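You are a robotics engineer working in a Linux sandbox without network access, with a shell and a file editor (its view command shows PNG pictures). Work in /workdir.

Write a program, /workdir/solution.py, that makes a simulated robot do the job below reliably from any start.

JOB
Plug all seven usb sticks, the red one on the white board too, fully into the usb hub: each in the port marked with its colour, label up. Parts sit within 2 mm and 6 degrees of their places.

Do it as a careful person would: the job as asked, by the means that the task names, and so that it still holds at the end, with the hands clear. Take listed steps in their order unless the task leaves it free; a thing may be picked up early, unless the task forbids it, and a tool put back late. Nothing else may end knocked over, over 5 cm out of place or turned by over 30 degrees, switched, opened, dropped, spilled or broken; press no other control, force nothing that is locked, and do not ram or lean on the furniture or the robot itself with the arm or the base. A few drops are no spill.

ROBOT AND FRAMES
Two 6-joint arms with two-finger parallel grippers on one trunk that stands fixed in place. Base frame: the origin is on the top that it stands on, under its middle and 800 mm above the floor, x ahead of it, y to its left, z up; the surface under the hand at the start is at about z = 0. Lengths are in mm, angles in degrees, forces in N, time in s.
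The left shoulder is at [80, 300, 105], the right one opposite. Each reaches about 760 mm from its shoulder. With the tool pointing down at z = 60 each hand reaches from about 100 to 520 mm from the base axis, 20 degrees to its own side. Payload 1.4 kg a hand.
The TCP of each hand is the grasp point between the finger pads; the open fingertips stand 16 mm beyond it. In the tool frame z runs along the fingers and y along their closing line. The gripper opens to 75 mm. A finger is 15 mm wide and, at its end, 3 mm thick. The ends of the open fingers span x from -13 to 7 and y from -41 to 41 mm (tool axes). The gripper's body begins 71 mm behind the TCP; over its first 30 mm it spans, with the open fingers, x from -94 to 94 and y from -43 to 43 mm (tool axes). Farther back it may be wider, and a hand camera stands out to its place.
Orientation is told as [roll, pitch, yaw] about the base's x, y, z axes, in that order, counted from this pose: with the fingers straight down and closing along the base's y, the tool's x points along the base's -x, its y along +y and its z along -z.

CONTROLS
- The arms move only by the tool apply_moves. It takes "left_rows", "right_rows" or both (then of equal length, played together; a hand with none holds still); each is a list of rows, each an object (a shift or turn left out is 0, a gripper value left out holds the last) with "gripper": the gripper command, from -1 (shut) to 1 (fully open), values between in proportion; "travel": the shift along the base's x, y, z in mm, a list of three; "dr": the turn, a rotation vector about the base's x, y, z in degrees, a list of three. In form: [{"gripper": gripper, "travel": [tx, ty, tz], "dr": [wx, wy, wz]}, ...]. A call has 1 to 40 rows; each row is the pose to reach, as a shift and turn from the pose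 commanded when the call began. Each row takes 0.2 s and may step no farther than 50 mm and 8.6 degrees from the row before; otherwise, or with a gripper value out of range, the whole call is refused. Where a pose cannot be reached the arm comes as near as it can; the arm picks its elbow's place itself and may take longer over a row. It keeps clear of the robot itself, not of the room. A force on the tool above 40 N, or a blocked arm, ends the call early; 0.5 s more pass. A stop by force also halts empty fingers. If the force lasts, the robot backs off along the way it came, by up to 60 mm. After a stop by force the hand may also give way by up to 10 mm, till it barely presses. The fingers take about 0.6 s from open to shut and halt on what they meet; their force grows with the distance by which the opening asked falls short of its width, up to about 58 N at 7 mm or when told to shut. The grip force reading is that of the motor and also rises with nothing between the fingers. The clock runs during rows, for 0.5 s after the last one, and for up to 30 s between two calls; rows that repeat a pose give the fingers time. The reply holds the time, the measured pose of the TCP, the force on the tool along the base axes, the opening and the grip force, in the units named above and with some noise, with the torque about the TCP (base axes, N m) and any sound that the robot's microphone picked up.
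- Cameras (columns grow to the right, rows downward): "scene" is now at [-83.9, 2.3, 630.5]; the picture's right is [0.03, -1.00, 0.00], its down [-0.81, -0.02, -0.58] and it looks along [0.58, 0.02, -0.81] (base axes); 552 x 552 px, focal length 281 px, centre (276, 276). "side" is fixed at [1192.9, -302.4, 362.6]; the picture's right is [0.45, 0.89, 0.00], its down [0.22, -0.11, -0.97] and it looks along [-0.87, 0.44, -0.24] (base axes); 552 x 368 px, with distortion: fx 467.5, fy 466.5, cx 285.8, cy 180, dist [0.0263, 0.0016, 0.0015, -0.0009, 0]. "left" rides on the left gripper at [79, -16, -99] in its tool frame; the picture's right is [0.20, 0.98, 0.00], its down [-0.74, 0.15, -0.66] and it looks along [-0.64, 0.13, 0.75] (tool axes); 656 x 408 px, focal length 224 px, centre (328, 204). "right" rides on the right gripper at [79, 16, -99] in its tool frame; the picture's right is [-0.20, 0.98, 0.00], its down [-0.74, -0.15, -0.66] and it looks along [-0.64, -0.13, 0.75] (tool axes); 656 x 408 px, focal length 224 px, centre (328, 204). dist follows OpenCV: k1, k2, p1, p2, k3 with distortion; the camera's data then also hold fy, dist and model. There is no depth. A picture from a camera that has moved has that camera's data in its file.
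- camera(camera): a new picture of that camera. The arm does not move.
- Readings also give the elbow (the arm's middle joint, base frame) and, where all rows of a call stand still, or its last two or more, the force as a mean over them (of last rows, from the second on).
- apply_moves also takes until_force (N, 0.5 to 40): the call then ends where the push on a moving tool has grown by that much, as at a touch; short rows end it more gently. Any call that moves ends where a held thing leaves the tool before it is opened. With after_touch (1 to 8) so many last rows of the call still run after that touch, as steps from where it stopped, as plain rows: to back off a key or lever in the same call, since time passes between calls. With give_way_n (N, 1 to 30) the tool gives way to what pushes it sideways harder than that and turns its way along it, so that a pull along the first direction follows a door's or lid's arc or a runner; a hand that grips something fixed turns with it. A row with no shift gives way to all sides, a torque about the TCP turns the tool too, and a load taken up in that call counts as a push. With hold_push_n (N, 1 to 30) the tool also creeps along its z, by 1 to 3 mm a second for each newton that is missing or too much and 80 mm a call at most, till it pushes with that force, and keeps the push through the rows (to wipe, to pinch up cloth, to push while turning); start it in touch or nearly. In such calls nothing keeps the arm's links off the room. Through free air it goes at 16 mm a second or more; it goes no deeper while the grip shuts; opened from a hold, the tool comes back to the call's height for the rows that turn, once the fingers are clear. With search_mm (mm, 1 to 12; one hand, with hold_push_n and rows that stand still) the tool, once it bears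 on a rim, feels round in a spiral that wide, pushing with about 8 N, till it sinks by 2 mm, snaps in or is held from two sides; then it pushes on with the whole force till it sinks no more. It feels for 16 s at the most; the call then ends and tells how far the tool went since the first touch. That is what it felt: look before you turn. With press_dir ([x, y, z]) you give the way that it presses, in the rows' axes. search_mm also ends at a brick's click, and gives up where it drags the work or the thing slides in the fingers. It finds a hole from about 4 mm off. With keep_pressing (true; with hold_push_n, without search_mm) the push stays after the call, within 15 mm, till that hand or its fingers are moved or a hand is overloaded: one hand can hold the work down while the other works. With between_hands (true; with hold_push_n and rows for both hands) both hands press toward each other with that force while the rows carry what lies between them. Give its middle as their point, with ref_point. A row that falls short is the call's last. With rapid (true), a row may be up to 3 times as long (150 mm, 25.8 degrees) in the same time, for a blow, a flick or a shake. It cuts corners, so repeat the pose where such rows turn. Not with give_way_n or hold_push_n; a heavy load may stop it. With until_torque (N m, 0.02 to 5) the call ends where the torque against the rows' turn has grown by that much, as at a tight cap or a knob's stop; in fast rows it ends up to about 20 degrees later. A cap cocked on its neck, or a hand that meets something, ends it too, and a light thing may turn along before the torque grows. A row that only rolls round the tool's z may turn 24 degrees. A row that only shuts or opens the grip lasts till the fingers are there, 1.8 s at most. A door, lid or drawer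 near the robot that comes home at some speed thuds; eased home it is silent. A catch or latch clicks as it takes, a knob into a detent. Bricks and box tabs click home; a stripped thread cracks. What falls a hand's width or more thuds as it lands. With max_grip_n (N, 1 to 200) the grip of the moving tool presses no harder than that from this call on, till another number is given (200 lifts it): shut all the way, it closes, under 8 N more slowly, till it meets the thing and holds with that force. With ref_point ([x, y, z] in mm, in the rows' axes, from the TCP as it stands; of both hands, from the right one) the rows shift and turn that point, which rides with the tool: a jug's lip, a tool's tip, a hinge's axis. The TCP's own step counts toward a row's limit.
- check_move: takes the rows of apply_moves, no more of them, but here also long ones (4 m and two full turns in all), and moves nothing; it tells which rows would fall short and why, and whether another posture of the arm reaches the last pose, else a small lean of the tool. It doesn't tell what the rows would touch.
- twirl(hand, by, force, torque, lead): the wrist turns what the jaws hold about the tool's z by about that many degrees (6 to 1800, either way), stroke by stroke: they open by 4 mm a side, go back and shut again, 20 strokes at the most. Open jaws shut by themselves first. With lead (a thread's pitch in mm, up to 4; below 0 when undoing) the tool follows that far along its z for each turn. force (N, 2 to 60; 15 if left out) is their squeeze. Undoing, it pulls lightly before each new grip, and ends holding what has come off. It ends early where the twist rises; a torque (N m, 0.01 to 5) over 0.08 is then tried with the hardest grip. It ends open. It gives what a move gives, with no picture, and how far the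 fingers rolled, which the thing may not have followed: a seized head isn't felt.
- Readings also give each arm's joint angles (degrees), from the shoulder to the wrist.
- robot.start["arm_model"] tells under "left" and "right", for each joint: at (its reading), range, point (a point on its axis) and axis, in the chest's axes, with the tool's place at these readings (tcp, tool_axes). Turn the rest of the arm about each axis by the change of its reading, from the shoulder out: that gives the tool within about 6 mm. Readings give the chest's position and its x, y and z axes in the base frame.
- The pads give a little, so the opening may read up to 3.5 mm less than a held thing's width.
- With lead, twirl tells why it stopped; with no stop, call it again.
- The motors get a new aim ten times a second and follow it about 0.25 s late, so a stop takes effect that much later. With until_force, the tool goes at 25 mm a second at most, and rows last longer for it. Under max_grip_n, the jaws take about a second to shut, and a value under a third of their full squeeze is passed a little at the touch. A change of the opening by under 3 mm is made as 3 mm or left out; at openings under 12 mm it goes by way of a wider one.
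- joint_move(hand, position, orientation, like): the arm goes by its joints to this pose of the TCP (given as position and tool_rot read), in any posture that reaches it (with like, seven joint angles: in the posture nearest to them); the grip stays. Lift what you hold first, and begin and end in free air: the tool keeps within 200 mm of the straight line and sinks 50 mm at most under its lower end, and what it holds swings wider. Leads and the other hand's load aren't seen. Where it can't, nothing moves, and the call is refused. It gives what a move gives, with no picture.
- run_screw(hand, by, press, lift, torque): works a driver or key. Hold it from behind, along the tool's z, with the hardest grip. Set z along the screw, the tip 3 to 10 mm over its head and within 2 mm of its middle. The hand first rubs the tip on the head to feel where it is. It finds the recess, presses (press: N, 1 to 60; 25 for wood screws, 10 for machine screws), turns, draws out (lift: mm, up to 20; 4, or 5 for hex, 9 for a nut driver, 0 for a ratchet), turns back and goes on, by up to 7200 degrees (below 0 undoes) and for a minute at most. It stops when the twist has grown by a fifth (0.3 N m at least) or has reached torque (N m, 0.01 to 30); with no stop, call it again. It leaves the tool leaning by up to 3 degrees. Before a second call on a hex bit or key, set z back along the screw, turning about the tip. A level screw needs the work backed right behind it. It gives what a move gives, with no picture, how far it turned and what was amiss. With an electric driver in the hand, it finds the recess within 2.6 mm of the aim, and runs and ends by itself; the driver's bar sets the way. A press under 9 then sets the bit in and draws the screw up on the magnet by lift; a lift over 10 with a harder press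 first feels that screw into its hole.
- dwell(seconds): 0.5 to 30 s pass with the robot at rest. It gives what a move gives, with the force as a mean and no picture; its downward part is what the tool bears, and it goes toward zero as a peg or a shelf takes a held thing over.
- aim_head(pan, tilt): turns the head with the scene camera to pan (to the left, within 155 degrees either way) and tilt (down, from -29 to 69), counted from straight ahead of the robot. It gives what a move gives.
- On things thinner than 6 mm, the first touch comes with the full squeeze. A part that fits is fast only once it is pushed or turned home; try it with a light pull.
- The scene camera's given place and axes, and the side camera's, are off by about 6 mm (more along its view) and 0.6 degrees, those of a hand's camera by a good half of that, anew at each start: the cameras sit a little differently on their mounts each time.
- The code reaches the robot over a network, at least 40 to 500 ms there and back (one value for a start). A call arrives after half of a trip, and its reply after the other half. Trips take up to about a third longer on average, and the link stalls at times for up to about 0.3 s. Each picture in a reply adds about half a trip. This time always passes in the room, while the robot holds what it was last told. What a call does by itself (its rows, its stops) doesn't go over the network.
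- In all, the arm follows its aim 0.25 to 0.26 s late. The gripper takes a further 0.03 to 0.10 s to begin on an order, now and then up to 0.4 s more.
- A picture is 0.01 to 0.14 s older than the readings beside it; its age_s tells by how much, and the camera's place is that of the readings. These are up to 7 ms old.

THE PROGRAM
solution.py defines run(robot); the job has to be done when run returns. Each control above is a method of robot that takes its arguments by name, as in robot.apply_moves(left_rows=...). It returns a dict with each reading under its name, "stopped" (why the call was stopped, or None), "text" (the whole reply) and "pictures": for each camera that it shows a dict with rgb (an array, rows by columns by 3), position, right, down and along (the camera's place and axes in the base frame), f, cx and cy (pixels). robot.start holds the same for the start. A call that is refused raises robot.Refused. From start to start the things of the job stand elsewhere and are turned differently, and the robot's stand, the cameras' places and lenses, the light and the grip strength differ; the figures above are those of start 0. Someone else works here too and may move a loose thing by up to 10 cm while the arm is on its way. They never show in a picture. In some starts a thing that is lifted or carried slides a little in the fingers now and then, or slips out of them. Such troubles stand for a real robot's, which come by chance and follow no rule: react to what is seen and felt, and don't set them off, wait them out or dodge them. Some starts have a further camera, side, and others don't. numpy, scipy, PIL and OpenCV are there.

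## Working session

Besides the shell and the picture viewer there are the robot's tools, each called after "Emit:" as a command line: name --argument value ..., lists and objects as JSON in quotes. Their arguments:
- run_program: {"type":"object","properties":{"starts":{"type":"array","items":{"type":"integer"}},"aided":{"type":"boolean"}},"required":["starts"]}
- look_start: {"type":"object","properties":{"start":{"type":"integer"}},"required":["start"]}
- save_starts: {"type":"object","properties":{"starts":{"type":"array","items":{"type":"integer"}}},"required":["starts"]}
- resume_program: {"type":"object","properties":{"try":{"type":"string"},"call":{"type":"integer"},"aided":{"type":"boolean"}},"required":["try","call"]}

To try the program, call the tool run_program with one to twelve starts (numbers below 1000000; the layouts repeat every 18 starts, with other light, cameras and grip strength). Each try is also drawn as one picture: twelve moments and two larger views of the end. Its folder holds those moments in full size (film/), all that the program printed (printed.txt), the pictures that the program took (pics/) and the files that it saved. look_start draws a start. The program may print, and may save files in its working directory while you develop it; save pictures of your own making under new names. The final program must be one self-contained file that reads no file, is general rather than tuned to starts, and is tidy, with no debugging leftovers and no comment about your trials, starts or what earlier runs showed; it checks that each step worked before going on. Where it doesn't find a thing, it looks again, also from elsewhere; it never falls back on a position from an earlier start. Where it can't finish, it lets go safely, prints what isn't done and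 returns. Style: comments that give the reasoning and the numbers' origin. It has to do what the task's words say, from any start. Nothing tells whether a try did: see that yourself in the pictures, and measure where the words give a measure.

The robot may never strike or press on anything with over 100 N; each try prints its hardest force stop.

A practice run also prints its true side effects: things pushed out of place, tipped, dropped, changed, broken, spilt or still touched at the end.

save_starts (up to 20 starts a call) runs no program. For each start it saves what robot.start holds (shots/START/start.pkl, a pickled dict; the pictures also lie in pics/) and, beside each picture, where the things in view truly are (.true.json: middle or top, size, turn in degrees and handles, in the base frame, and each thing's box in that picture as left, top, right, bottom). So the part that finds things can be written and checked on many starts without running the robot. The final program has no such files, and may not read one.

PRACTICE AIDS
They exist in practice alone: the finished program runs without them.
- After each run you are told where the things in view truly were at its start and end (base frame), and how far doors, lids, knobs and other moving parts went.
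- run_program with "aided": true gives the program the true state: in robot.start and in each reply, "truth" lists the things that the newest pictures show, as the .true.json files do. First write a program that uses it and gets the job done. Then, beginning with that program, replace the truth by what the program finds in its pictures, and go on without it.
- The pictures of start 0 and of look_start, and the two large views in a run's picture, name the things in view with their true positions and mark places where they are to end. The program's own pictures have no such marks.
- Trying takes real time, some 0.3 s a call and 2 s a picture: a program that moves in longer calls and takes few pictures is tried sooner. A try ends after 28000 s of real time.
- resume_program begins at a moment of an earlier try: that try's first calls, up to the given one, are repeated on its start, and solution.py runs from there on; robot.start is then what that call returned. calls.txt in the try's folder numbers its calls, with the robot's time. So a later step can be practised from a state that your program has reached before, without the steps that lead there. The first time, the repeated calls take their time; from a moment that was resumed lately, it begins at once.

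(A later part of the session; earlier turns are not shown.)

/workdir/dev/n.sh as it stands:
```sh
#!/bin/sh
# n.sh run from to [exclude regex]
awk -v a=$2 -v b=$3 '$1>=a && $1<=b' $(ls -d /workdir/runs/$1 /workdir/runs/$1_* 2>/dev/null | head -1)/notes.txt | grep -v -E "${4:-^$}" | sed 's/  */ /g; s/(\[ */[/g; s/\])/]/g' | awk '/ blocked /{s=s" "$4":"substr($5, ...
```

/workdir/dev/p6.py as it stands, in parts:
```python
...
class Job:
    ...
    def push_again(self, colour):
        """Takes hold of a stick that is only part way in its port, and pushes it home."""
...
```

Emit:
run_program --starts '[109,110,113,114,117,119,120,121]' --aided true

```text
start 109: the program ran to its end; ended at 836 s after 588 calls; force stops 0; side effects: none; picture: runs/022_start109/film.png
truly, at the start (base frame, mm): usb stick middle [605.0, 405.0, 17.0], turned -91.0 degrees; usb stick middle [387.0, 324.0, 4.0], turned 91.0 degrees; usb stick middle [257.0, -89.0, 4.0], turned 80.0 degrees; usb stick middle [313.0, -28.0, 4.0], turned 69.0 degrees; usb stick middle [277.0, -186.0, 4.0], turned -177.0 degrees; usb stick middle [411.0, 19.0, 4.0], turned -180.0 degrees; usb stick middle [367.0, -160.0, 4.0], turned 84.0 degrees; camera target plate middle [456.0, 332.0, 14.0], turned -93.0 degrees; bench scale middle [375.0, -350.0, 9.0], turned -90.0 degrees; crimp pin middle [354.0, 344.0, 3.0], turned -59.0 degrees; copier power key middle [540.0, -316.0, 46.0], slid to -0.0 (shut 0.0, open 2.0); copier copy key middle [540.0, -360.0, 46.0], slid to -0.0 (shut 0.0, open 2.0); dowel pin middle [366.0, 141.0, 29.0], turned -90.0 degrees; bench scale tare button middle [289.0, -405.0, 19.0], slid to -0.0 (shut 0.0, open 2.0); copier check key middle [540.0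, -400.0, 46.0], slid to -0.0 (shut 0.0, open 2.0); dowel pin middle [314.0, 141.0, 29.0], turned -90.0 degrees
truly, at the end (base frame, mm): usb stick middle [193.0, 318.0, 23.0], turned -179.0 degrees; usb stick middle [193.0, 272.0, 23.0], turned -180.0 degrees; usb stick middle [193.0, 226.0, 23.0], turned -180.0 degrees; usb stick middle [193.0, 180.0, 23.0], turned -180.0 degrees; usb stick middle [193.0, 134.0, 23.0], turned 179.0 degrees; usb stick middle [193.0, 88.0, 23.0], turned -180.0 degrees; usb stick middle [193.0, 42.0, 23.0], turned -180.0 degrees; bench scale middle [375.0, -350.0, 9.0], turned -90.0 degrees; bench scale tare button middle [289.0, -405.0, 19.0], slid to -0.0 (shut 0.0, open 2.0); crimp pin middle [354.0, 344.0, 3.0], turned -59.0 degrees; camera target plate middle [456.0, 332.0, 14.0], turned -93.0 degrees; copier check key middle [540.0, -400.0, 46.0], slid to -0.0 (shut 0.0, open 2.0); steel parts dish middle [340.0, -540.0, 21.0], turned -90.0 degrees; copier erase key middle [540.0, -440.0, 46.0], slid to -0.0 (shut 0.0, open 2.0); red test lead middle [345.0, 544.0, 3.0]; copier copy key middle [540.0, -360.0, 46.0], slid to -0.0 (shut 0.0, open 2.0)
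truly, parts that move: copier power key slides from 0 (shut) to 2 (open) mm: -0 at the start, -0 to -0 on the way, -0 at the end; copier copy key slides from 0 (shut) to 2 (open) mm: -0 at the start, -0 to -0 on the way, -0 at the end; bench scale tare button slides from 0 (shut) to 2 (open) mm: -0 at the start, -0 to -0 on the way, -0 at the end; copier check key slides from 0 (shut) to 2 (open) mm: -0 at the start, -0 to -0 on the way, -0 at the end; copier erase key slides from 0 (shut) to 2 (open) mm: -0 at the start, -0 to -0 on the way, -0 at the end; pendant reverse key slides from 0 (shut) to 2 (open) mm: -0 at the start, -0 to -0 on the way, -0 at the end
17 cal left 7 [-1.  -0.  -0.4  0.3 -0.6  2.   0.1 -3.5  1.4  0.1  0.3  0.2  0.1  0.2  0.8] [207.2 179.9   0.2] 25
33 cal right 7 [-0.9  0.1 -0.4  1.6 -0.4  0.2 -2.4 -3.  -2.8 -0.  -0.   0.1  0.1  0.2  0.6] [205.2 179.3  -0.6] 42
81 red left (0, 0, -37) to red
105   swept red [ 3.  -0.5 -1.3] [ 2.9 -1.1 -1.1] [-1.8  0.7 -1.2]
110 red in 11.8 left
132 white left (0, -14, 24) to white
154 white in 11.4 left
157 green left (0, -8, 0) to green
183 green in 10.5 left
184    ?? off left [-8.2 -1.9  0.4 -0.5  1.7 -0.4]
187 green in 10.5 left
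197 green in 11.1 left
198    ?? off left [-8.4 -2.   0.3 -0.5  2.  -0.1]
201 green in 11.0 left
210 green in 12.7 left
213 orange left (0, -8, 0) to orange
237 orange in 12.3 left
241 black right (0, -8, 0) to black
266 black in 12.4 right
270 yellow left (0, -8, 0) to yellow
295 yellow in 11.8 left
321 blue left (0, -8, 0) to blue
342 blue in 12.5 left
All seven sticks are plugged in.
real 1648 cpu 207 sim 836 {'camer': (83, 109), 'check': (245, 160), 'apply': (260, 785)}

start 110: the program ran to its end; ended at 1177 s after 774 calls; force stops 0; side effects: none; picture: runs/022_start110/film.png
truly, at the start (base frame, mm): usb stick middle [621.0, 393.0, 17.0], turned -89.0 degrees; usb stick middle [317.0, 23.0, 4.0], turned -10.0 degrees; usb stick middle [81.0, -123.0, 4.0], turned 73.0 degrees; usb stick middle [159.0, -11.0, 4.0], turned 115.0 degrees; usb stick middle [137.0, -240.0, 4.0], turned 170.0 degrees; usb stick middle [420.0, -91.0, 4.0], turned 120.0 degrees; usb stick middle [424.0, 24.0, 4.0], turned -175.0 degrees; bench scale middle [375.0, -350.0, 9.0], turned -90.0 degrees; camera target plate middle [474.0, 314.0, 14.0], turned -91.0 degrees; crimp pin middle [354.0, 344.0, 3.0], turned -59.0 degrees; copier power key middle [540.0, -316.0, 46.0], slid to -0.0 (shut 0.0, open 2.0); copier copy key middle [540.0, -360.0, 46.0], slid to -0.0 (shut 0.0, open 2.0); dowel pin middle [366.0, 141.0, 29.0], turned -90.0 degrees; bench scale tare button middle [289.0, -405.0, 19.0], slid to -0.0 (shut 0.0, open 2.0); dowel pin middle [314.0, 141.0, 29.0], turned -90.0 degrees; pin stand middle [340.0, 115.0, 9.0], turned -90.0 degrees
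truly, at the end (base frame, mm): usb stick middle [193.0, 318.0, 23.0], turned 180.0 degrees; usb stick middle [193.0, 272.0, 23.0], turned -179.0 degrees; usb stick middle [193.0, 226.0, 23.0], turned 180.0 degrees; usb stick middle [193.0, 180.0, 23.0], turned -180.0 degrees; usb stick middle [137.0, -240.0, 4.0], turned 170.0 degrees; usb stick middle [193.0, 88.0, 23.0], turned 180.0 degrees; usb stick middle [193.0, 42.0, 23.0], turned 180.0 degrees; bench scale middle [375.0, -350.0, 9.0], turned -90.0 degrees; bench scale tare button middle [289.0, -405.0, 19.0], slid to -0.0 (shut 0.0, open 2.0); copier check key middle [540.0, -400.0, 46.0], slid to -0.0 (shut 0.0, open 2.0); red test lead middle [345.0, 544.0, 3.0]; copier erase key middle [540.0, -440.0, 46.0], slid to -0.0 (shut 0.0, open 2.0); copier copy key middle [540.0, -360.0, 46.0], slid to -0.0 (shut 0.0, open 2.0); steel parts dish middle [340.0, -540.0, 21.0], turned -90.0 degrees; camera target plate middle [474.0, 314.0, 14.0], turned -91.0 degrees; copier power key middle [540.0, -316.0, 46.0], slid to -0.0 (shut 0.0, open 2.0)
truly, parts that move: copier power key slides from 0 (shut) to 2 (open) mm: -0 at the start, -0 to -0 on the way, -0 at the end; copier copy key slides from 0 (shut) to 2 (open) mm: -0 at the start, -0 to -0 on the way, -0 at the end; bench scale tare button slides from 0 (shut) to 2 (open) mm: -0 at the start, -0 to -0 on the way, -0 at the end; copier check key slides from 0 (shut) to 2 (open) mm: -0 at the start, -0 to -0 on the way, -0 at the end; copier erase key slides from 0 (shut) to 2 (open) mm: -0 at the start, -0 to -0 on the way, -0 at the end; pendant reverse key slides from 0 (shut) to 2 (open) mm: -0 at the start, -0 to -0 on the way, -0 at the end; pendant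 minus key slides from 0 (shut) to 2 (open) mm: -0 at the start, -0 to -0 on the way, -0 at the end; pendant stop key slides from 0 (shut) to 2 (open) mm: -0 at the start, -0 to -0 on the way, -0 at the end
16 cal left 7 [-1.2  0.1 -1.  -1.7 -0.6 -1.8  0.5 -1.3 -6.3 -0.3  0.1  0.   0.   0.2  0.6] [217.8 181.8   1. ] 12
33 cal right 7 [-1.4  0.6 -1.3  2.   0.7 -2.   1.2  0.2 -1.8 -0.1  0.3  0.1  0.   0.3  0.7] [212.5 175.6  -1.4] 41
63 orange left (0, -8, 0) to orange
89   swept orange [ 3.8 -0.2  0.7] [ 4.  -0.3  0.5] [-1.8  1.1 -1.9]
94 orange in 12.5 left
116 red left (0, 6, -42) to red
139 red in 12.2 left
166 white left (0, -14, 24) to white
189 white in 11.5 left
192 green left (0, -8, 0) to green
215 green in 12.5 left
216 !! lost black there is no way to take it to its port
243 !! lost black there is no way to take it to its port
244    ?? off right [-31.   -6.1  -9.5  -1.5   7.7   0.1]
244 !! trouble black the arm was held up on its way
244 !! trouble black there is no way for the arm
244 !! trouble black there is no way for the arm
244 !! trouble black there is no way for the arm
244 !! trouble black there is no way for the arm
244 !! trouble black there is no way for the arm
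245    ?? off right [28.6  6.1  9.   5.6 -5.5  1.8]
245 !! trouble yellow the arm was held up on its way
248 yellow right (0, -8, 0) to yellow
271 yellow in 12.8 right
275 blue left (0, -8, 0) to blue
298 blue in 12.1 left
300    ?? off right [-18.   -4.    1.1  -0.8   4.   -0.1]
302 !! lost black it is not where it seemed to be
303    ?? off right [18.3  4.1 -0.4  4.  -0.5  0.8]
331 !! lost black there is no way to take it to its port
358 !! lost black there is no way to take it to its port
358 !! lost black it is nowhere to be seen
358 !! lost black it is nowhere to be seen
358 !! lost black it is nowhere to be seen
358 !! lost black it is nowhere to be seen
358 !! lost black it is nowhere to be seen
Not plugged in: black
real 1970 cpu 265 sim 1152 {'camer': (104, 145), 'check': (416, 332), 'apply': (254, 848)}

start 113: the program ran to its end; ended at 1013 s after 523 calls; force stops 0; side effects: none; picture: runs/022_start113/film.png
truly, at the start (base frame, mm): usb stick middle [605.0, 336.0, 17.0], turned -93.0 degrees; usb stick middle [329.0, 208.0, 4.0], turned -76.0 degrees; usb stick middle [84.0, -63.0, 4.0], turned 130.0 degrees; usb stick middle [406.0, -80.0, 4.0], turned -85.0 degrees; usb stick middle [435.0, 145.0, 4.0], turned 175.0 degrees; usb stick middle [119.0, -163.0, 4.0], turned -54.0 degrees; usb stick middle [336.0, -198.0, 4.0], turned 142.0 degrees; camera target plate middle [453.0, 268.0, 14.0], turned -95.0 degrees; crimp pin middle [354.0, 294.0, 3.0], turned -59.0 degrees; bench scale middle [375.0, -400.0, 9.0], turned -90.0 degrees; copier power key middle [540.0, -366.0, 46.0], slid to -0.0 (shut 0.0, open 2.0); bench scale tare button middle [289.0, -455.0, 19.0], slid to -0.0 (shut 0.0, open 2.0); dowel pin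 middle [366.0, 91.0, 29.0], turned -90.0 degrees; red test lead middle [345.0, 494.0, 3.0]; dowel pin middle [314.0, 91.0, 29.0], turned -90.0 degrees; stick copier middle [580.0, -430.0, 23.0], turned -90.0 degrees
truly, at the end (base frame, mm): usb stick middle [193.0, 268.0, 23.0], turned -180.0 degrees; usb stick middle [193.0, 222.0, 23.0], turned -180.0 degrees; usb stick middle [193.0, 176.0, 23.0], turned -180.0 degrees; usb stick middle [193.0, 130.0, 23.0], turned 180.0 degrees; usb stick middle [193.0, 84.0, 23.0], turned -180.0 degrees; usb stick middle [193.0, 37.0, 23.0], turned -179.0 degrees; usb stick middle [193.0, -8.0, 23.0], turned 180.0 degrees; bench scale tare button middle [289.0, -455.0, 19.0], slid to -0.0 (shut 0.0, open 2.0); bench scale middle [375.0, -400.0, 9.0], turned -90.0 degrees; crimp pin middle [354.0, 294.0, 3.0], turned -59.0 degrees; red test lead middle [345.0, 494.0, 3.0]; camera target plate middle [453.0, 268.0, 14.0], turned -95.0 degrees; steel parts dish middle [340.0, -590.0, 21.0], turned -90.0 degrees; copier copy key middle [540.0, -410.0, 46.0], slid to -0.0 (shut 0.0, open 2.0); copier check key middle [540.0, -450.0, 46.0], slid to -0.0 (shut 0.0, open 2.0); copier power key middle [540.0, -366.0, 46.0], slid to -0.0 (shut 0.0, open 2.0)
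truly, parts that move: copier power key slides from 0 (shut) to 2 (open) mm: -0 at the start, -0 to -0 on the way, -0 at the end; bench scale tare button slides from 0 (shut) to 2 (open) mm: -0 at the start, -0 to -0 on the way, -0 at the end; copier copy key slides from 0 (shut) to 2 (open) mm: -0 at the start, -0 to -0 on the way, -0 at the end; copier erase key slides from 0 (shut) to 2 (open) mm: -0 at the start, -0 to -0 on the way, -0 at the end; copier check key slides from 0 (shut) to 2 (open) mm: -0 at the start, -0 to -0 on the way, -0 at the end; pendant reverse key slides from 0 (shut) to 2 (open) mm: -0 at the start, -0 to -0 on the way, -0 at the end; pendant stop key slides from 0 (shut) to 2 (open) mm: -0 at the start, -0 to -0 on the way, -0 at the end; pendant minus key slides from 0 (shut) to 2 (open) mm: -0 at the start, -0 to -0 on the way, -0 at the end
17 cal left 7 [-1.1  0.  -0.4  1.4 -1.9 -4.8  0.3 -2.9 -7.6  0.1  0.   0.   0.1  0.2  0.7] [203.8 131.3   0.4] 23
34 cal right 7 [ 2.9  0.6 -2.8 -5.1  0.5 -2.4 -1.1 -1.5  7.4 -0.  -0.1 -0.2  0.   0.3  0.7] [212.8 137.6   3.3] 45
88 red left (0, 6, 0) to red
109 red in 12.1 left
131 white left (0, -8, 0) to white
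156 white in 9.7 left
157    ?? off left [-7.6 -2.6 -0.5 -0.9  2.  -0.4]
160 white in 9.5 left
169 white in 11.9 left
194 green left (0, -8, 0) to green
216 green in 12.5 left
221 orange right (0, -8, 0) to orange
246 orange in 12.6 right
249 black left (0, -8, 0) to black
273 black in 12.2 left
278 yellow right (0, -8, 0) to yellow
303 yellow in 13.2 right
306 blue right (0, -8, 0) to blue
330 blue in 12.6 right
All seven sticks are plugged in.
real 1730 cpu 196 sim 1013 {'camer': (80, 130), 'check': (192, 202), 'apply': (251, 841)}

start 114: the program ran to its end; ended at 782 s after 473 calls; force stops 0; side effects: none; picture: runs/022_start114/film.png
truly, at the start (base frame, mm): usb stick middle [625.0, 352.0, 17.0], turned -79.0 degrees; usb stick middle [390.0, -28.0, 4.0], turned 44.0 degrees; usb stick middle [98.0, -105.0, 4.0], turned 90.0 degrees; usb stick middle [330.0, -122.0, 4.0], turned -122.0 degrees; usb stick middle [417.0, -168.0, 4.0], turned -158.0 degrees; usb stick middle [347.0, -207.0, 4.0], turned 107.0 degrees; usb stick middle [168.0, -11.0, 4.0], turned 115.0 degrees; crimp pin middle [354.0, 294.0, 3.0], turned -59.0 degrees; camera target plate middle [494.0, 250.0, 14.0], turned -81.0 degrees; bench scale middle [375.0, -400.0, 9.0], turned -90.0 degrees; copier power key middle [540.0, -366.0, 46.0], slid to -0.0 (shut 0.0, open 2.0); bench scale tare button middle [289.0, -455.0, 19.0], slid to -0.0 (shut 0.0, open 2.0); dowel pin middle [366.0, 91.0, 29.0], turned -90.0 degrees; red test lead middle [345.0, 494.0, 3.0]; dowel pin middle [314.0, 91.0, 29.0], turned -90.0 degrees; stick copier middle [580.0, -430.0, 23.0], turned -90.0 degrees
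truly, at the end (base frame, mm): usb stick middle [193.0, 268.0, 23.0], turned -180.0 degrees; usb stick middle [193.0, 222.0, 23.0], turned -180.0 degrees; usb stick middle [193.0, 176.0, 23.0], turned -180.0 degrees; usb stick middle [193.0, 130.0, 23.0], turned -180.0 degrees; usb stick middle [193.0, 84.0, 23.0], turned -180.0 degrees; usb stick middle [193.0, 37.0, 23.0], turned -179.0 degrees; usb stick middle [193.0, -8.0, 23.0], turned -180.0 degrees; bench scale middle [375.0, -400.0, 9.0], turned -90.0 degrees; bench scale tare button middle [289.0, -455.0, 19.0], slid to -0.0 (shut 0.0, open 2.0); red test lead middle [345.0, 494.0, 3.0]; copier copy key middle [540.0, -410.0, 46.0], slid to -0.0 (shut 0.0, open 2.0); copier check key middle [540.0, -450.0, 46.0], slid to -0.0 (shut 0.0, open 2.0); copier power key middle [540.0, -366.0, 46.0], slid to -0.0 (shut 0.0, open 2.0); copier erase key middle [540.0, -490.0, 46.0], slid to -0.0 (shut 0.0, open 2.0); steel parts dish middle [340.0, -590.0, 21.0], turned -90.0 degrees; stick copier middle [580.0, -430.0, 23.0], turned -90.0 degrees
truly, parts that move: copier power key slides from 0 (shut) to 2 (open) mm: -0 at the start, -0 to -0 on the way, -0 at the end; bench scale tare button slides from 0 (shut) to 2 (open) mm: -0 at the start, -0 to -0 on the way, -0 at the end; copier copy key slides from 0 (shut) to 2 (open) mm: -0 at the start, -0 to -0 on the way, -0 at the end; copier check key slides from 0 (shut) to 2 (open) mm: -0 at the start, -0 to -0 on the way, -0 at the end; copier erase key slides from 0 (shut) to 2 (open) mm: -0 at the start, -0 to -0 on the way, -0 at the end; pendant reverse key slides from 0 (shut) to 2 (open) mm: -0 at the start, -0 to -0 on the way, -0 at the end; pendant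 minus key slides from 0 (shut) to 2 (open) mm: -0 at the start, -0 to -0 on the way, -0 at the end
16 cal left 7 [-1.1  0.4 -0.3  3.1 -1.4  1.2  2.3 -2.5 -5.9 -0.4  0.   0.   0.1  0.2  0.6] [196.6 125.8   0.7] 19
33 cal right 7 [-0.4 -0.   0.5  2.9 -1.2 -0.9  0.5 -1.3  3.7  0.1  0.2  0.1  0.1  0.1  0.8] [194.9 127.5   0.3] 57
64 blue left (0, -8, 0) to blue
88 blue in 12.3 left
94 !! red left (-90, -28, 0) 124 it is no longer under the hand
122 red left (0, -7, 16) to red
145 red in 9.2 left
146    ?? off left [-10.5  -4.6  -2.1  -1.6   2.7  -0.7]
149 red in 9.3 left
158 red in 12.0 left
162 white left (0, -8, 0) to white
188 white in 11.9 left
189    ?? off left [-7.8 -5.7 -1.   1.5  1.2 -0.4]
191 green left (0, -8, 0) to green
214 green in 12.3 left
218 orange right (0, -8, 0) to orange
241 orange in 12.7 right
244 black right (0, -8, 0) to black
267 black in 12.3 right
270 yellow right (0, -8, 0) to yellow
295 yellow in 12.0 right
All seven sticks are plugged in.
real 1537 cpu 204 sim 782 {'camer': (76, 111), 'check': (177, 142), 'apply': (220, 696)}

start 117: the program ran to its end; ended at 1153 s after 559 calls; force stops 0; side effects: none; picture: runs/022_start117/film.png
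truly, at the start (base frame, mm): usb stick middle [671.0, 261.0, 17.0], turned -92.0 degrees; usb stick middle [374.0, -325.0, 4.0], turned -139.0 degrees; usb stick middle [475.0, -131.0, 4.0], turned -93.0 degrees; usb stick middle [154.0, -137.0, 4.0], turned -42.0 degrees; usb stick middle [347.0, -150.0, 4.0], turned -113.0 degrees; usb stick middle [405.0, -203.0, 4.0], turned 105.0 degrees; usb stick middle [166.0, -224.0, 4.0], turned 47.0 degrees; crimp pin middle [404.0, 194.0, 3.0], turned -59.0 degrees; red test lead middle [395.0, 394.0, 3.0]; camera target plate middle [522.0, 190.0, 14.0], turned -94.0 degrees; bench scale middle [425.0, -500.0, 9.0], turned -90.0 degrees; dowel pin middle [416.0, -61.0, 29.0], turned -90.0 degrees; dowel pin middle [364.0, -61.0, 29.0], turned -90.0 degrees; pin stand middle [390.0, -35.0, 9.0], turned -90.0 degrees; bench scale tare button middle [339.0, -555.0, 19.0], slid to -0.0 (shut 0.0, open 2.0); white plastic board middle [666.0, 318.0, 6.0], turned -93.0 degrees
truly, at the end (base frame, mm): usb stick middle [671.0, 261.0, 17.0], turned -92.0 degrees; usb stick middle [243.0, 122.0, 23.0], turned -180.0 degrees; usb stick middle [243.0, 76.0, 23.0], turned 180.0 degrees; usb stick middle [243.0, 30.0, 23.0], turned 180.0 degrees; usb stick middle [243.0, -16.0, 23.0], turned -180.0 degrees; usb stick middle [243.0, -62.0, 23.0], turned 180.0 degrees; usb stick middle [243.0, -107.0, 23.0], turned 179.0 degrees; red test lead middle [395.0, 394.0, 3.0]; bench scale middle [425.0, -500.0, 9.0], turned -90.0 degrees; bench scale tare button middle [339.0, -555.0, 19.0], slid to -0.0 (shut 0.0, open 2.0); copier power key middle [590.0, -466.0, 46.0], slid to -0.0 (shut 0.0, open 2.0); crimp pin middle [404.0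, 194.0, 3.0], turned -59.0 degrees; copier copy key middle [590.0, -510.0, 46.0], slid to -0.0 (shut 0.0, open 2.0); copier check key middle [590.0, -550.0, 46.0], slid to -0.0 (shut 0.0, open 2.0); camera target plate middle [522.0, 190.0, 14.0], turned -94.0 degrees; copier erase key middle [590.0, -590.0, 46.0], slid to -0.0 (shut 0.0, open 2.0)
truly, parts that move: bench scale tare button slides from 0 (shut) to 2 (open) mm: -0 at the start, -0 to -0 on the way, -0 at the end; copier power key slides from 0 (shut) to 2 (open) mm: -0 at the start, -0 to -0 on the way, -0 at the end; copier copy key slides from 0 (shut) to 2 (open) mm: -0 at the start, -0 to -0 on the way, -0 at the end; copier erase key slides from 0 (shut) to 2 (open) mm: -0 at the start, -0 to -0 on the way, -0 at the end; copier check key slides from 0 (shut) to 2 (open) mm: -0 at the start, -0 to -0 on the way, -0 at the end; pendant reverse key slides from 0 (shut) to 2 (open) mm: -0 at the start, -0 to -0 on the way, -0 at the end; pendant minus key slides from 0 (shut) to 2 (open) mm: -0 at the start, -0 to -0 on the way, -0 at the end; pendant stop key slides from 0 (shut) to 2 (open) mm: -0 at the start, -0 to -0 on the way, -0 at the end
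17 cal left 7 [-0.2 -0.5 -1.8 -0.5 -0.2  0.2  0.3 -4.3 -4.8 -0.1  0.2  0.2  0.2  0.4  1. ] [260.7  29.6  -0.4] 29
33 cal right 7 [-1.3 -0.6 -0.6 -1.1 -2.5  0.8 -3.6 -2.7 -0.  -0.5 -0.1 -0.1  0.1  0.3  0.9] [261.9  30.8  -0.1] 57
64 orange right (0, -8, 0) to orange
89 orange in 12.6 right
92 !! lost red it is not where it seemed to be
123 !! lost red it is not where it seemed to be
153 !! lost red it is not where it seemed to be
183 !! lost red it is not where it seemed to be
183 !! lost red it is nowhere to be seen
183 !! lost red it is nowhere to be seen
183 !! lost red it is nowhere to be seen
183 !! lost red it is nowhere to be seen
185 !! lost white it is not where it seemed to be
187 !! lost white it is not where it seemed to be
191 white right (0, -8, 0) to white
193 !! white right (0, -8, 0) white it is no longer under the hand
199 white right (0, -8, 0) to white
226   swept white [3.3 0.  1. ] [ 3.5 -0.3  0.7] [-1.   1.8  1.9]
231 white in 12.4 right
233 green right (0, -8, 0) to green
258 green in 12.7 right
261 black right (0, -8, 0) to black
285 black in 12.4 right
287 yellow right (0, -8, 0) to yellow
312   swept yellow [4.  1.3 2. ] [4.  1.3 2. ] [-1.7 -0.3 -0.8]
317 yellow in 13.3 right
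325 blue left (0, -28, 0) to blue
349 blue in 10.8 left
355 blue in 12.8 right
355 !! lost red it is nowhere to be seen
355 !! lost red it is nowhere to be seen
355 !! lost red it is nowhere to be seen
355 !! lost red it is nowhere to be seen
355 !! lost red it is nowhere to be seen
355 !! lost red it is nowhere to be seen
355 !! lost red it is nowhere to be seen
355 !! lost red it is nowhere to be seen
Not plugged in: red
real 1868 cpu 280 sim 1153 {'camer': (110, 159), 'check': (203, 227), 'apply': (246, 838)}

start 119: the program ran to its end; ended at 407 s after 590 calls; force stops 0; side effects: none; picture: runs/022_start119/film.png
truly, at the start (base frame, mm): usb stick middle [569.0, 303.0, 17.0], turned -81.0 degrees; usb stick middle [265.0, -77.0, 4.0], turned 22.0 degrees; usb stick middle [185.0, -237.0, 4.0], turned 66.0 degrees; usb stick middle [370.0, -109.0, 4.0], turned 85.0 degrees; usb stick middle [278.0, 125.0, 4.0], turned 9.0 degrees; usb stick middle [380.0, -308.0, 4.0], turned -14.0 degrees; usb stick middle [102.0, -119.0, 4.0], turned -144.0 degrees; camera target plate middle [436.0, 204.0, 14.0], turned -83.0 degrees; crimp pin middle [304.0, 244.0, 3.0], turned -59.0 degrees; white plastic board middle [553.0, 358.0, 6.0], turned -82.0 degrees; bench scale middle [325.0, -450.0, 9.0], turned -90.0 degrees; copier copy key middle [490.0, -460.0, 46.0], slid to -0.0 (shut 0.0, open 2.0); red test lead middle [295.0, 444.0, 3.0]; copier check key middle [490.0, -500.0, 46.0], slid to -0.0 (shut 0.0, open 2.0); pendant reverse key middle [540.0, 117.0, 26.0], slid to -0.0 (shut 0.0, open 2.0); stick copier middle [530.0, -480.0, 23.0], turned -90.0 degrees
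truly, at the end (base frame, mm): usb stick middle [143.0, 217.0, 23.0], turned -179.0 degrees; usb stick middle [265.0, -77.0, 4.0], turned 22.0 degrees; usb stick middle [185.0, -237.0, 4.0], turned 66.0 degrees; usb stick middle [370.0, -109.0, 4.0], turned 85.0 degrees; usb stick middle [278.0, 125.0, 4.0], turned 9.0 degrees; usb stick middle [380.0, -308.0, 4.0], turned -14.0 degrees; usb stick middle [143.0, -58.0, 23.0], turned 180.0 degrees; bench scale middle [325.0, -450.0, 9.0], turned -90.0 degrees; copier power key middle [490.0, -416.0, 46.0], slid to -0.0 (shut 0.0, open 2.0); copier copy key middle [490.0, -460.0, 46.0], slid to -0.0 (shut 0.0, open 2.0); copier check key middle [490.0, -500.0, 46.0], slid to -0.0 (shut 0.0, open 2.0); crimp pin middle [304.0, 244.0, 3.0], turned -59.0 degrees; bench scale tare button middle [239.0, -505.0, 19.0], slid to -0.0 (shut 0.0, open 2.0); stick copier middle [530.0, -480.0, 23.0], turned -90.0 degrees; dowel pin middle [264.0, 41.0, 29.0], turned -90.0 degrees; dowel pin middle [316.0, 41.0, 29.0], turned -90.0 degrees
truly, parts that move: copier copy key slides from 0 (shut) to 2 (open) mm: -0 at the start, -0 to -0 on the way, -0 at the end; copier check key slides from 0 (shut) to 2 (open) mm: -0 at the start, -0 to -0 on the way, -0 at the end; pendant reverse key slides from 0 (shut) to 2 (open) mm: -0 at the start, -0 to -0 on the way, -0 at the end; copier power key slides from 0 (shut) to 2 (open) mm: -0 at the start, -0 to -0 on the way, -0 at the end; bench scale tare button slides from 0 (shut) to 2 (open) mm: -0 at the start, -0 to -0 on the way, -0 at the end; copier erase key slides from 0 (shut) to 2 (open) mm: -0 at the start, -0 to -0 on the way, -0 at the end; pendant minus key slides from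 0 (shut) to 2 (open) mm: -0 at the start, -0 to -0 on the way, -0 at the end; pendant run key slides from 0 (shut) to 2 (open) mm: -0 at the start, -0 to -0 on the way, -0 at the end
yellow there is no way for the arm
129 !! trouble yellow there is no way for the arm
129 !! trouble yellow there is no way for the arm
129 !! trouble yellow there is no way for the arm
129 !! trouble yellow there is no way for the arm
129 !! trouble yellow there is no way for the arm
129 !! trouble yellow there is no way for the arm
129 !! trouble yellow there is no way for the arm
129 !! trouble white there is no way for the arm
129 !! trouble white there is no way for the arm
129 !! trouble white there is no way for the arm
129 !! trouble white there is no way for the arm
129 !! trouble white there is no way for the arm
129 !! trouble white there is no way for the arm
129 !! trouble white there is no way for the arm
129 !! trouble white there is no way for the arm
129 !! trouble green there is no way for the arm
129 !! trouble green there is no way for the arm
129 !! trouble green there is no way for the arm
129 !! trouble green there is no way for the arm
129 !! trouble green there is no way for the arm
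129 !! trouble green there is no way for the arm
129 !! trouble green there is no way for the arm
129 !! trouble green there is no way for the arm
129 !! trouble orange there is no way for the arm
129 !! trouble orange there is no way for the arm
129 !! trouble orange there is no way for the arm
129 !! trouble orange there is no way for the arm
129 !! trouble orange there is no way for the arm
129 !! trouble orange there is no way for the arm
129 !! trouble orange there is no way for the arm
129 !! trouble orange there is no way for the arm
129 !! trouble black there is no way for the arm
129 !! trouble black there is no way for the arm
129 !! trouble black there is no way for the arm
129 !! trouble black there is no way for the arm
129 !! trouble black there is no way for the arm
129 !! trouble black there is no way for the arm
129 !! trouble black there is no way for the arm
129 !! trouble black there is no way for the arm
129 !! trouble yellow there is no way for the arm
129 !! trouble yellow there is no way for the arm
129 !! trouble yellow there is no way for the arm
129 !! trouble yellow there is no way for the arm
129 !! trouble yellow there is no way for the arm
129 !! trouble yellow there is no way for the arm
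129 !! trouble yellow there is no way for the arm
129 !! trouble yellow there is no way for the arm
Not plugged in: white, green, orange, black, yellow
real 1276 cpu 189 sim 368 {'camer': (40, 68), 'check': (461, 308), 'apply': (89, 324)}

start 120: the program ran to its end; ended at 724 s after 436 calls; force stops 0; side effects: none; picture: runs/022_start120/film.png
truly, at the start (base frame, mm): usb stick middle [594.0, 366.0, 17.0], turned -92.0 degrees; usb stick middle [429.0, -169.0, 4.0], turned -102.0 degrees; usb stick middle [346.0, -155.0, 4.0], turned 94.0 degrees; usb stick middle [119.0, -18.0, 4.0], turned -3.0 degrees; usb stick middle [283.0, -319.0, 4.0], turned 163.0 degrees; usb stick middle [221.0, -242.0, 4.0], turned -63.0 degrees; usb stick middle [349.0, -242.0, 4.0], turned 93.0 degrees; camera target plate middle [444.0, 294.0, 14.0], turned -94.0 degrees; crimp pin middle [354.0, 244.0, 3.0], turned -59.0 degrees; bench scale middle [375.0, -450.0, 9.0], turned -90.0 degrees; red test lead middle [345.0, 444.0, 3.0]; copier copy key middle [540.0, -460.0, 46.0], slid to -0.0 (shut 0.0, open 2.0); white plastic board middle [589.0, 422.0, 6.0], turned -93.0 degrees; copier check key middle [540.0, -500.0, 46.0], slid to -0.0 (shut 0.0, open 2.0); dowel pin middle [366.0, 41.0, 29.0], turned -90.0 degrees; stick copier middle [580.0, -480.0, 23.0], turned -90.0 degrees
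truly, at the end (base frame, mm): usb stick middle [193.0, 218.0, 23.0], turned -180.0 degrees; usb stick middle [193.0, 172.0, 23.0], turned -180.0 degrees; usb stick middle [193.0, 126.0, 23.0], turned 180.0 degrees; usb stick middle [193.0, 80.0, 23.0], turned 179.0 degrees; usb stick middle [193.0, 34.0, 23.0], turned 179.0 degrees; usb stick middle [193.0, -12.0, 23.0], turned 179.0 degrees; usb stick middle [193.0, -58.0, 23.0], turned 180.0 degrees; bench scale middle [375.0, -450.0, 9.0], turned -90.0 degrees; red test lead middle [345.0, 444.0, 3.0]; bench scale tare button middle [289.0, -505.0, 19.0], slid to -0.0 (shut 0.0, open 2.0); camera target plate middle [444.0, 294.0, 14.0], turned -94.0 degrees; copier power key middle [540.0, -416.0, 46.0], slid to -0.0 (shut 0.0, open 2.0); copier copy key middle [540.0, -460.0, 46.0], slid to -0.0 (shut 0.0, open 2.0); crimp pin middle [354.0, 244.0, 3.0], turned -59.0 degrees; copier check key middle [540.0, -500.0, 46.0], slid to -0.0 (shut 0.0, open 2.0); copier erase key middle [540.0, -540.0, 46.0], slid to -0.0 (shut 0.0, open 2.0)
truly, parts that move: copier copy key slides from 0 (shut) to 2 (open) mm: -0 at the start, -0 to -0 on the way, -0 at the end; copier check key slides from 0 (shut) to 2 (open) mm: -0 at the start, -0 to -0 on the way, -0 at the end; copier power key slides from 0 (shut) to 2 (open) mm: -0 at the start, -0 to -0 on the way, -0 at the end; bench scale tare button slides from 0 (shut) to 2 (open) mm: -0 at the start, -0 to -0 on the way, -0 at the end; copier erase key slides from 0 (shut) to 2 (open) mm: -0 at the start, -0 to -0 on the way, -0 at the end; pendant reverse key slides from 0 (shut) to 2 (open) mm: -0 at the start, -0 to -0 on the way, -0 at the end; pendant minus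 key slides from 0 (shut) to 2 (open) mm: -0 at the start, -0 to -0 on the way, -0 at the end; pendant stop key slides from 0 (shut) to 2 (open) mm: -0 at the start, -0 to -0 on the way, -0 at the end
17 cal left 7 [ 0.3 -0.  -1.   0.7  2.4  2.2  0.1 -1.  -2.9  0.1  0.1 -0.   0.1  0.2  0.7] [206.9  81.4   0.3] 10
33 cal right 7 [-0.1  0.2 -0.9 -0.6 -1.8 -1.2  0.2 -2.1  9.4 -0.3 -0.1 -0.1  0.1  0.2  0.8] [208.1  82.7   0.6] 26
65 orange right (0, -18, 0) to orange
89 orange in 12.7 right
92    ?? off left [-10.   -0.8   0.6   0.2   2.   -0.1]
96    ?? off left [ 9.6 -0.2  1.1  2.  -0.1  1.2]
96 !! trouble red the arm was held up on its way
120 red left (0, -8, 0) to red
143 red in 11.7 left
147 white right (0, -8, 0) to white
174 white in 12.5 right
176 green right (0, -8, 0) to green
199 green in 12.7 right
202 black right (0, -8, 0) to black
225 black in 12.3 right
229 yellow right (0, -8, 0) to yellow
253 yellow in 12.5 right
255 blue right (0, -8, 0) to blue
278 blue in 12.2 right
All seven sticks are plugged in.
real 1443 cpu 205 sim 724 {'camer': (72, 99), 'check': (157, 125), 'apply': (207, 674)}

start 121: the program ran to its end; ended at 683 s after 589 calls; force stops 0; side effects: none; picture: runs/022_start121/film.png
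truly, at the start (base frame, mm): usb stick middle [550.0, 373.0, 17.0], turned -86.0 degrees; usb stick middle [338.0, 163.0, 4.0], turned -177.0 degrees; usb stick middle [380.0, -285.0, 4.0], turned 152.0 degrees; usb stick middle [336.0, -161.0, 4.0], turned -124.0 degrees; usb stick middle [102.0, -62.0, 4.0], turned 90.0 degrees; usb stick middle [309.0, -80.0, 4.0], turned 68.0 degrees; usb stick middle [71.0, -163.0, 4.0], turned 158.0 degrees; camera target plate middle [408.0, 287.0, 14.0], turned -88.0 degrees; copier power key middle [490.0, -416.0, 46.0], slid to -0.0 (shut 0.0, open 2.0); copier copy key middle [490.0, -460.0, 46.0], slid to -0.0 (shut 0.0, open 2.0); bench scale middle [325.0, -450.0, 9.0], turned -90.0 degrees; red test lead middle [295.0, 444.0, 3.0]; white plastic board middle [539.0, 429.0, 6.0], turned -87.0 degrees; copier check key middle [490.0, -500.0, 46.0], slid to -0.0 (shut 0.0, open 2.0); pendant reverse key middle [540.0, 117.0, 26.0], slid to -0.0 (shut 0.0, open 2.0); stick copier middle [530.0, -480.0, 23.0], turned -90.0 degrees
truly, at the end (base frame, mm): usb stick middle [143.0, 217.0, 23.0], turned -177.0 degrees; usb stick middle [143.0, 172.0, 23.0], turned 179.0 degrees; usb stick middle [143.0, 126.0, 23.0], turned 180.0 degrees; usb stick middle [143.0, 80.0, 23.0], turned 180.0 degrees; usb stick middle [143.0, 34.0, 23.0], turned -180.0 degrees; usb stick middle [143.0, -12.0, 23.0], turned -180.0 degrees; usb stick middle [71.0, -163.0, 4.0], turned 158.0 degrees; copier power key middle [490.0, -416.0, 46.0], slid to -0.0 (shut 0.0, open 2.0); bench scale middle [325.0, -450.0, 9.0], turned -90.0 degrees; copier copy key middle [490.0, -460.0, 46.0], slid to -0.0 (shut 0.0, open 2.0); red test lead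 middle [295.0, 444.0, 3.0]; copier check key middle [490.0, -500.0, 46.0], slid to -0.0 (shut 0.0, open 2.0); camera target plate middle [408.0, 287.0, 14.0], turned -88.0 degrees; copier erase key middle [490.0, -540.0, 46.0], slid to -0.0 (shut 0.0, open 2.0); stick copier middle [530.0, -480.0, 23.0], turned -90.0 degrees; bench scale tare button middle [239.0, -505.0, 19.0], slid to -0.0 (shut 0.0, open 2.0)
truly, parts that move: copier power key slides from 0 (shut) to 2 (open) mm: -0 at the start, -0 to -0 on the way, -0 at the end; copier copy key slides from 0 (shut) to 2 (open) mm: -0 at the start, -0 to -0 on the way, -0 at the end; copier check key slides from 0 (shut) to 2 (open) mm: -0 at the start, -0 to -0 on the way, -0 at the end; pendant reverse key slides from 0 (shut) to 2 (open) mm: -0 at the start, -0 to -0 on the way, -0 at the end; copier erase key slides from 0 (shut) to 2 (open) mm: -0 at the start, -0 to -0 on the way, -0 at the end; bench scale tare button slides from 0 (shut) to 2 (open) mm: -0 at the start, -0 to -0 on the way, -0 at the end
17 cal left 7 [-1.   0.6 -1.5 -0.4 -2.   1.1 -2.5 -5.5 -0.8 -0.2 -0.1  0.   0.1  0.2  0.7] [162.9  76.3   0.1] 23
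31    cal skipped right -70.0 there is no way for the arm
31 cal right 6 [-1.3 -0.5  0.8  1.2 -0.5 -0.4  0.5 -4.5 -1.  -0.4  0.4 -0.   0.1  0.1  0.9] [158.4  76.5  -0.9] 56
63 black left (0, 6, 0) to black
88 black in 12.5 left
113 red left (0, -21, 24, 8) to red
135 red in 12.8 left
138 white left (0, -8, 0) to white
162 white in 11.8 left
165 green right (0, -8, 0) to green
191 green in 12.6 right
194 orange right (0, -8, 0) to orange
217 orange in 12.3 right
221 yellow left (0, 6, 0) to yellow
247 yellow in 12.3 left
249 !! trouble blue stopped in row 25 (right hand): the arm was blocked (arm near the robot's body); the commanded pose is now the
249 !! trouble blue there is no way for the arm
249 !! trouble blue there is no way for the arm
249 !! trouble blue there is no way for the arm
249 !! trouble blue there is no way for the arm
249 !! trouble blue there is no way for the arm
249 !! trouble blue there is no way for the arm
249 !! trouble blue there is no way for the arm
250 !! trouble blue there is no way for the arm
250 !! trouble blue there is no way for the arm
250 !! trouble blue there is no way for the arm
250 !! trouble blue there is no way for the arm
250 !! trouble blue there is no way for the arm
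250 !! trouble blue there is no way for the arm
250 !! trouble blue there is no way for the arm
250 !! trouble blue there is no way for the arm
Not plugged in: blue
real 1505 cpu 203 sim 674 {'camer': (64, 98), 'check': (339, 209), 'apply': (186, 607)}
```

```bash
cd /workdir
W=170 dev/n.sh 022_start119 60 129 'hub|load|trouble|leads' | tail -32; echo; W=200 dev/n.sh 022_start121 247 250 'trouble blue there'
```

```text
 92 292 ground 5 0.4 z 13.3 [-0.9 0.7 0.7]
 97 300 grasp [-1.5 -1.2 -1.6 0.4 0. -0.3] 18.6 [1.1 0.2 1.3]
 104 318 set [ 0.3 -0.2 0.7 0.1 0. -0. ] [ 0.5 -0.5 1.3]
 106 320 plan [('left', (0, -21, 24, 8), 'red')]
 108 324 inspect red 0.83 ((0.56), [-0.1, -0.3, -0.3, 0.4, 0.4, -1. ])
 108 324 plan [('left', (0, -21, 24, 8), 'red')]
 108 324 red left (0, -21, 24, 8) to red
 110 327 inspect red 0.85 ((0.64), [-0.1, 0.2, -0.2, 0.3, 0.8, 0.2])
 114 334 grasp [0.8 0.4 0.4 0.1 0. 0.1] 19.8 [-1.4 0.3 0.5]
 122 349 touch red [ 0.4 -4. -2.2] [-0. -3.8 -2.1 0.5 5. 2.3] grip [0.1 0.7 0. 0.4 3.7 2.4] [-2. 0.4 0.6]
 124 358 swept red [4.4 0.6 0.5] [ 4.2 -0.7 0.3] [-1. -0.4 -2.6]
 125 362 pushed red 23 14.8 [-13.3 -0.3 -1.9]
 129 368 depth red 0.76 9 ((0.4), [12.5, -0.8, -0.4, 0.8, 0.3, -0.2])
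 129 368 red in 12.5 left
 BLOCKED  white:l(0,-8,0) white:l(0,-18,0) white:l(0,-28,0) white:l(0,6,0) white:l(0,-36,0) green:l(0,-28,0) green:l(0,-36,0) green:l(0,-42,0) green:l(0,-8,0) green:l(0,-
 129 368 plan [('right', (180, -8, 0), [-126.0, 150.0], ('right', (0, 6, 0), 'yellow')]
 129 368 plan [('right', (180, -8, 0), [-126.0, 150.0], ('right', (0, 6, 0), 'yellow')]
 129 368 plan [('right', (180, -8, 0), [-126.0, 150.0], ('right', (0, 6, 0), 'yellow')]
 129 368 plan [('right', (180, -8, 0), [-126.0, 150.0], ('right', (0, 6, 0), 'yellow')]
 129 368 plan [('right', (180, -8, 0), [-126.0, 150.0], ('right', (0, 6, 0), 'yellow')]
 129 368 plan [('right', (180, -8, 0), [-126.0, 150.0], ('right', (0, 6, 0), 'yellow')]
 129 368 plan [('right', (180, -8, 0), [-126.0, 150.0], ('right', (0, 6, 0), 'yellow')]
 129 368 plan [('right', (180, -8, 0), [-126.0, 150.0], ('right', (0, 6, 0), 'yellow')]
 BLOCKED  white:l(0,-8,0) white:l(0,-18,0) white:l(0,-28,0) white:l(0,6,0) white:l(0,-36,0) green:l(0,-28,0) green:l(0,-36,0) green:l(0,-42,0) green:l(0,-8,0) green:l(0,-
 129 368 plan [('right', (180, -8, 0), [-126.0, 150.0], ('right', (0, 6, 0), 'yellow')]
 129 368 plan [('right', (180, -8, 0), [-126.0, 150.0], ('right', (0, 6, 0), 'yellow')]
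 129 368 plan [('right', (180, -8, 0), [-126.0, 150.0], ('right', (0, 6, 0), 'yellow')]
 129 368 plan [('right', (180, -8, 0), [-126.0, 150.0], ('right', (0, 6, 0), 'yellow')]
 129 368 plan [('right', (180, -8, 0), [-126.0, 150.0], ('right', (0, 6, 0), 'yellow')]
 129 368 plan [('right', (180, -8, 0), [-126.0, 150.0], ('right', (0, 6, 0), 'yellow')]
 129 368 plan [('right', (180, -8, 0), [-126.0, 150.0], ('right', (0, 6, 0), 'yellow')]
 129 368 plan [('right', (180, -8, 0), [-126.0, 150.0], ('right', (0, 6, 0), 'yellow')]

 247 642 hub (1.1, [0.8, 0.3, 0.1], [0. , 0.1, -0. ])
 247 642 depth yellow 0.83 9 ((0.37), [12.3, -0.1, -0.3, 0.2, 1.5, 0.1])
 247 642 yellow in 12.3 left
 BLOCKED  ((4.0),:((-1.0))right(0, ((4.0),:((-1.0))left(0, ((4.0),:((-1.0))right(0, ((4.0),:((-1.0))left(0, ((4.0),:((-1.0))left(0, ((4.0),:((-1.0))right(180, ((4.0),:((-1.0))right(180, ((4.0),:((-1.0
 248 650 plan [('right', (90, -8, 0), [-91.0, -120.0], ('left', (0, -8, 0), 'blue')]
 BLOCKED  trouble:bstoppedinrow
 249 665 plan [('right', (90, -8, 0), [-91.0, -120.0], ('left', (0, -8, 0), 'blue')]
 249 665 plan [('right', (90, -8, 0), [-91.0, -120.0], ('left', (0, -8, 0), 'blue')]
 249 665 plan [('right', (90, -8, 0), [-91.0, -120.0], ('left', (0, -8, 0), 'blue')]
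 249 665 plan [('right', (90, -8, 0), [-91.0, -120.0], ('left', (0, -8, 0), 'blue')]
 249 665 plan [('right', (90, -8, 0), [-91.0, -120.0], ('left', (0, -8, 0), 'blue')]
 249 665 plan [('right', (90, -8, 0), [-91.0, -120.0], ('left', (0, -8, 0), 'blue')]
 249 665 plan [('right', (90, -8, 0), [-91.0, -120.0], ('left', (0, -8, 0), 'blue')]
 BLOCKED  ((4.0),:((-1.0))right(0, ((4.0),:((-1.0))left(0, ((4.0),:((-1.0))right(0, ((4.0),:((-1.0))left(0, ((4.0),:((-1.0))left(0, ((4.0),:((-1.0))right(180, ((4.0),:((-1.0))right(180, ((4.0),:((-1.0
 250 674 plan [('right', (90, -8, 0), [-91.0, -120.0], ('left', (0, -8, 0), 'blue')]
 250 674 plan [('right', (90, -8, 0), [-91.0, -120.0], ('left', (0, -8, 0), 'blue')]
 250 674 plan [('right', (90, -8, 0), [-91.0, -120.0], ('left', (0, -8, 0), 'blue')]
 250 674 plan [('right', (90, -8, 0), [-91.0, -120.0], ('left', (0, -8, 0), 'blue')]
 250 674 plan [('right', (90, -8, 0), [-91.0, -120.0], ('left', (0, -8, 0), 'blue')]
 250 674 plan [('right', (90, -8, 0), [-91.0, -120.0], ('left', (0, -8, 0), 'blue')]
 250 674 plan [('right', (90, -8, 0), [-91.0, -120.0], ('left', (0, -8, 0), 'blue')]
 250 674 plan [('right', (90, -8, 0), [-91.0, -120.0], ('left', (0, -8, 0), 'blue')]
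```

```bash
cd /workdir; W=170 dev/n.sh 022_start117 89 124 'hub|load|trouble' | tail -12;  grep "leads red" runs/022_start117/notes.txt; for s in 109 113 114 117 120 121; do echo; echo $s; grep -E " pushed | in [0-9]" runs/022_start$s/notes.txt | sed 's/  */ /g; s/\[ /[/g' | awk '$3=="pushed"{printf "%s/%s/%s ", $5,$6,$7;next}{printf "=> %s %s %s; ",$3,$5,substr($6,1,1)}'; done
```

```text
 89 297 depth orange 0.85 9 ((0.39), [12.6, -0.3, -0.4, 0.3, 0.9, -0.4])
 89 297 orange in 12.6 right
 90 305 plan [('left', (-90, -36, 0), [-15.0, 0.0], ('left', (0, -8, 0), 'red')]
 92 311 spot red 0.57 [-23. 2. -1.] 6 ((-0.0), (0.36), 'red', 0.81)
 92 311 !! lost red it is not where it seemed to be
 120 402 leads red [(0.68, 667.0, 266.0, 90), (0.04, 640.0, 237.0, -174), (0.0, 396.0, 224.0, 126)]
 120 402 plan [('left', (-90, -36, 0), [-15.0, 0.0], ('left', (0, -8, 0), 'red')]
 123 427 spot red 0.59 [-20. 0. -1.] 0 ((-0.0), (0.36), 'red', 0.84)
 123 427 !! lost red it is not where it seemed to be
  61   194 leads red [(0.73, 669.0, 265.0, 84), (0.02, 638.0, 236.0, -174), (0.0, 158.0, -141.0, 135)]
 120   402 leads red [(0.68, 667.0, 266.0, 90), (0.04, 640.0, 237.0, -174), (0.0, 396.0, 224.0, 126)]
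 151   516 leads red [(0.21, 656.0, 266.0, 84), (0.02, 351.0, 339.0, 90), (0.0, 390.0, 251.0, 114)]
 181   633 leads red [(0.73, 670.0, 264.0, 84), (0.03, 636.0, 233.0, -174), (0.0, 401.0, -191.0, -69)]

109
23/15.4/[-13.9 => red 11.8 l; 23/14.9/[-10.3 => white 11.4 l; 23/10.1/[0.5 28/8.6/[-0.9 => green 10.5 l; => green 10.5 l; 23/12.1/[0.1 28/10.6/[-1.1 => green 11.1 l; => green 11.0 l; 23/16.9/[-11.9 => green 12.7 l; 23/15.4/[-15.1 => orange 12.3 l; 23/18.5/[-15.9 => black 12.4 r; 23/15.8/[-14.8 => yellow 11.8 l; 23/16.0/[-15.1 => blue 12.5 l; 
113
23/16.3/[-14.4 => red 12.1 l; 23/5.1/[-0.3 28/8.6/[-1. => white 9.7 l; => white 9.5 l; 23/17.6/[-14.3 => white 11.9 l; 23/16.8/[-14.5 => green 12.5 l; 23/18.2/[-15.4 => orange 12.6 r; 23/16.2/[-15.5 => black 12.2 l; 23/15.4/[-16. => yellow 13.2 r; 23/15.3/[-15.8 => blue 12.6 r; 
114
23/16.9/[-17. => blue 12.3 l; 23/9.1/[-1.7 28/7.0/[-4.4 => red 9.2 l; => red 9.3 l; 23/18.5/[-11.8 => red 12.0 l; 23/11.1/[-12.7 28/10.5/[-1.5 => white 11.9 l; 23/17.3/[-13.4 => green 12.3 l; 23/18.9/[-19. => orange 12.7 r; 23/18.1/[-16.5 => black 12.3 r; 23/17.0/[-16.2 => yellow 12.0 r; 
117
23/17.0/[-18.8 => orange 12.6 r; 23/18.1/[-17. => white 12.4 r; 23/17.8/[-15.4 => green 12.7 r; 23/16.2/[-16.3 => black 12.4 r; 23/16.0/[-15.4 => yellow 13.3 r; 23/17.2/[-16.4 => blue 10.8 l; => blue 12.8 r; 
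120
23/17.2/[-17.7 => orange 12.7 r; 23/16.2/[-15.5 => red 11.7 l; 23/19.0/[-19.5 => white 12.5 r; 23/18.3/[-16. => green 12.7 r; 23/16.5/[-15.9 => black 12.3 r; 23/16.7/[-17.7 => yellow 12.5 r; 23/15.9/[-15.8 => blue 12.2 r; 
121
23/15.8/[-15.3 => black 12.5 l; 23/14.5/[-11.7 => red 12.8 l; 23/15.2/[-12.4 => white 11.8 l; 23/17.8/[-16. => green 12.6 r; 23/17.6/[-17.6 => orange 12.3 r; 23/16.3/[-16.5 => yellow 12.3 l; 
```

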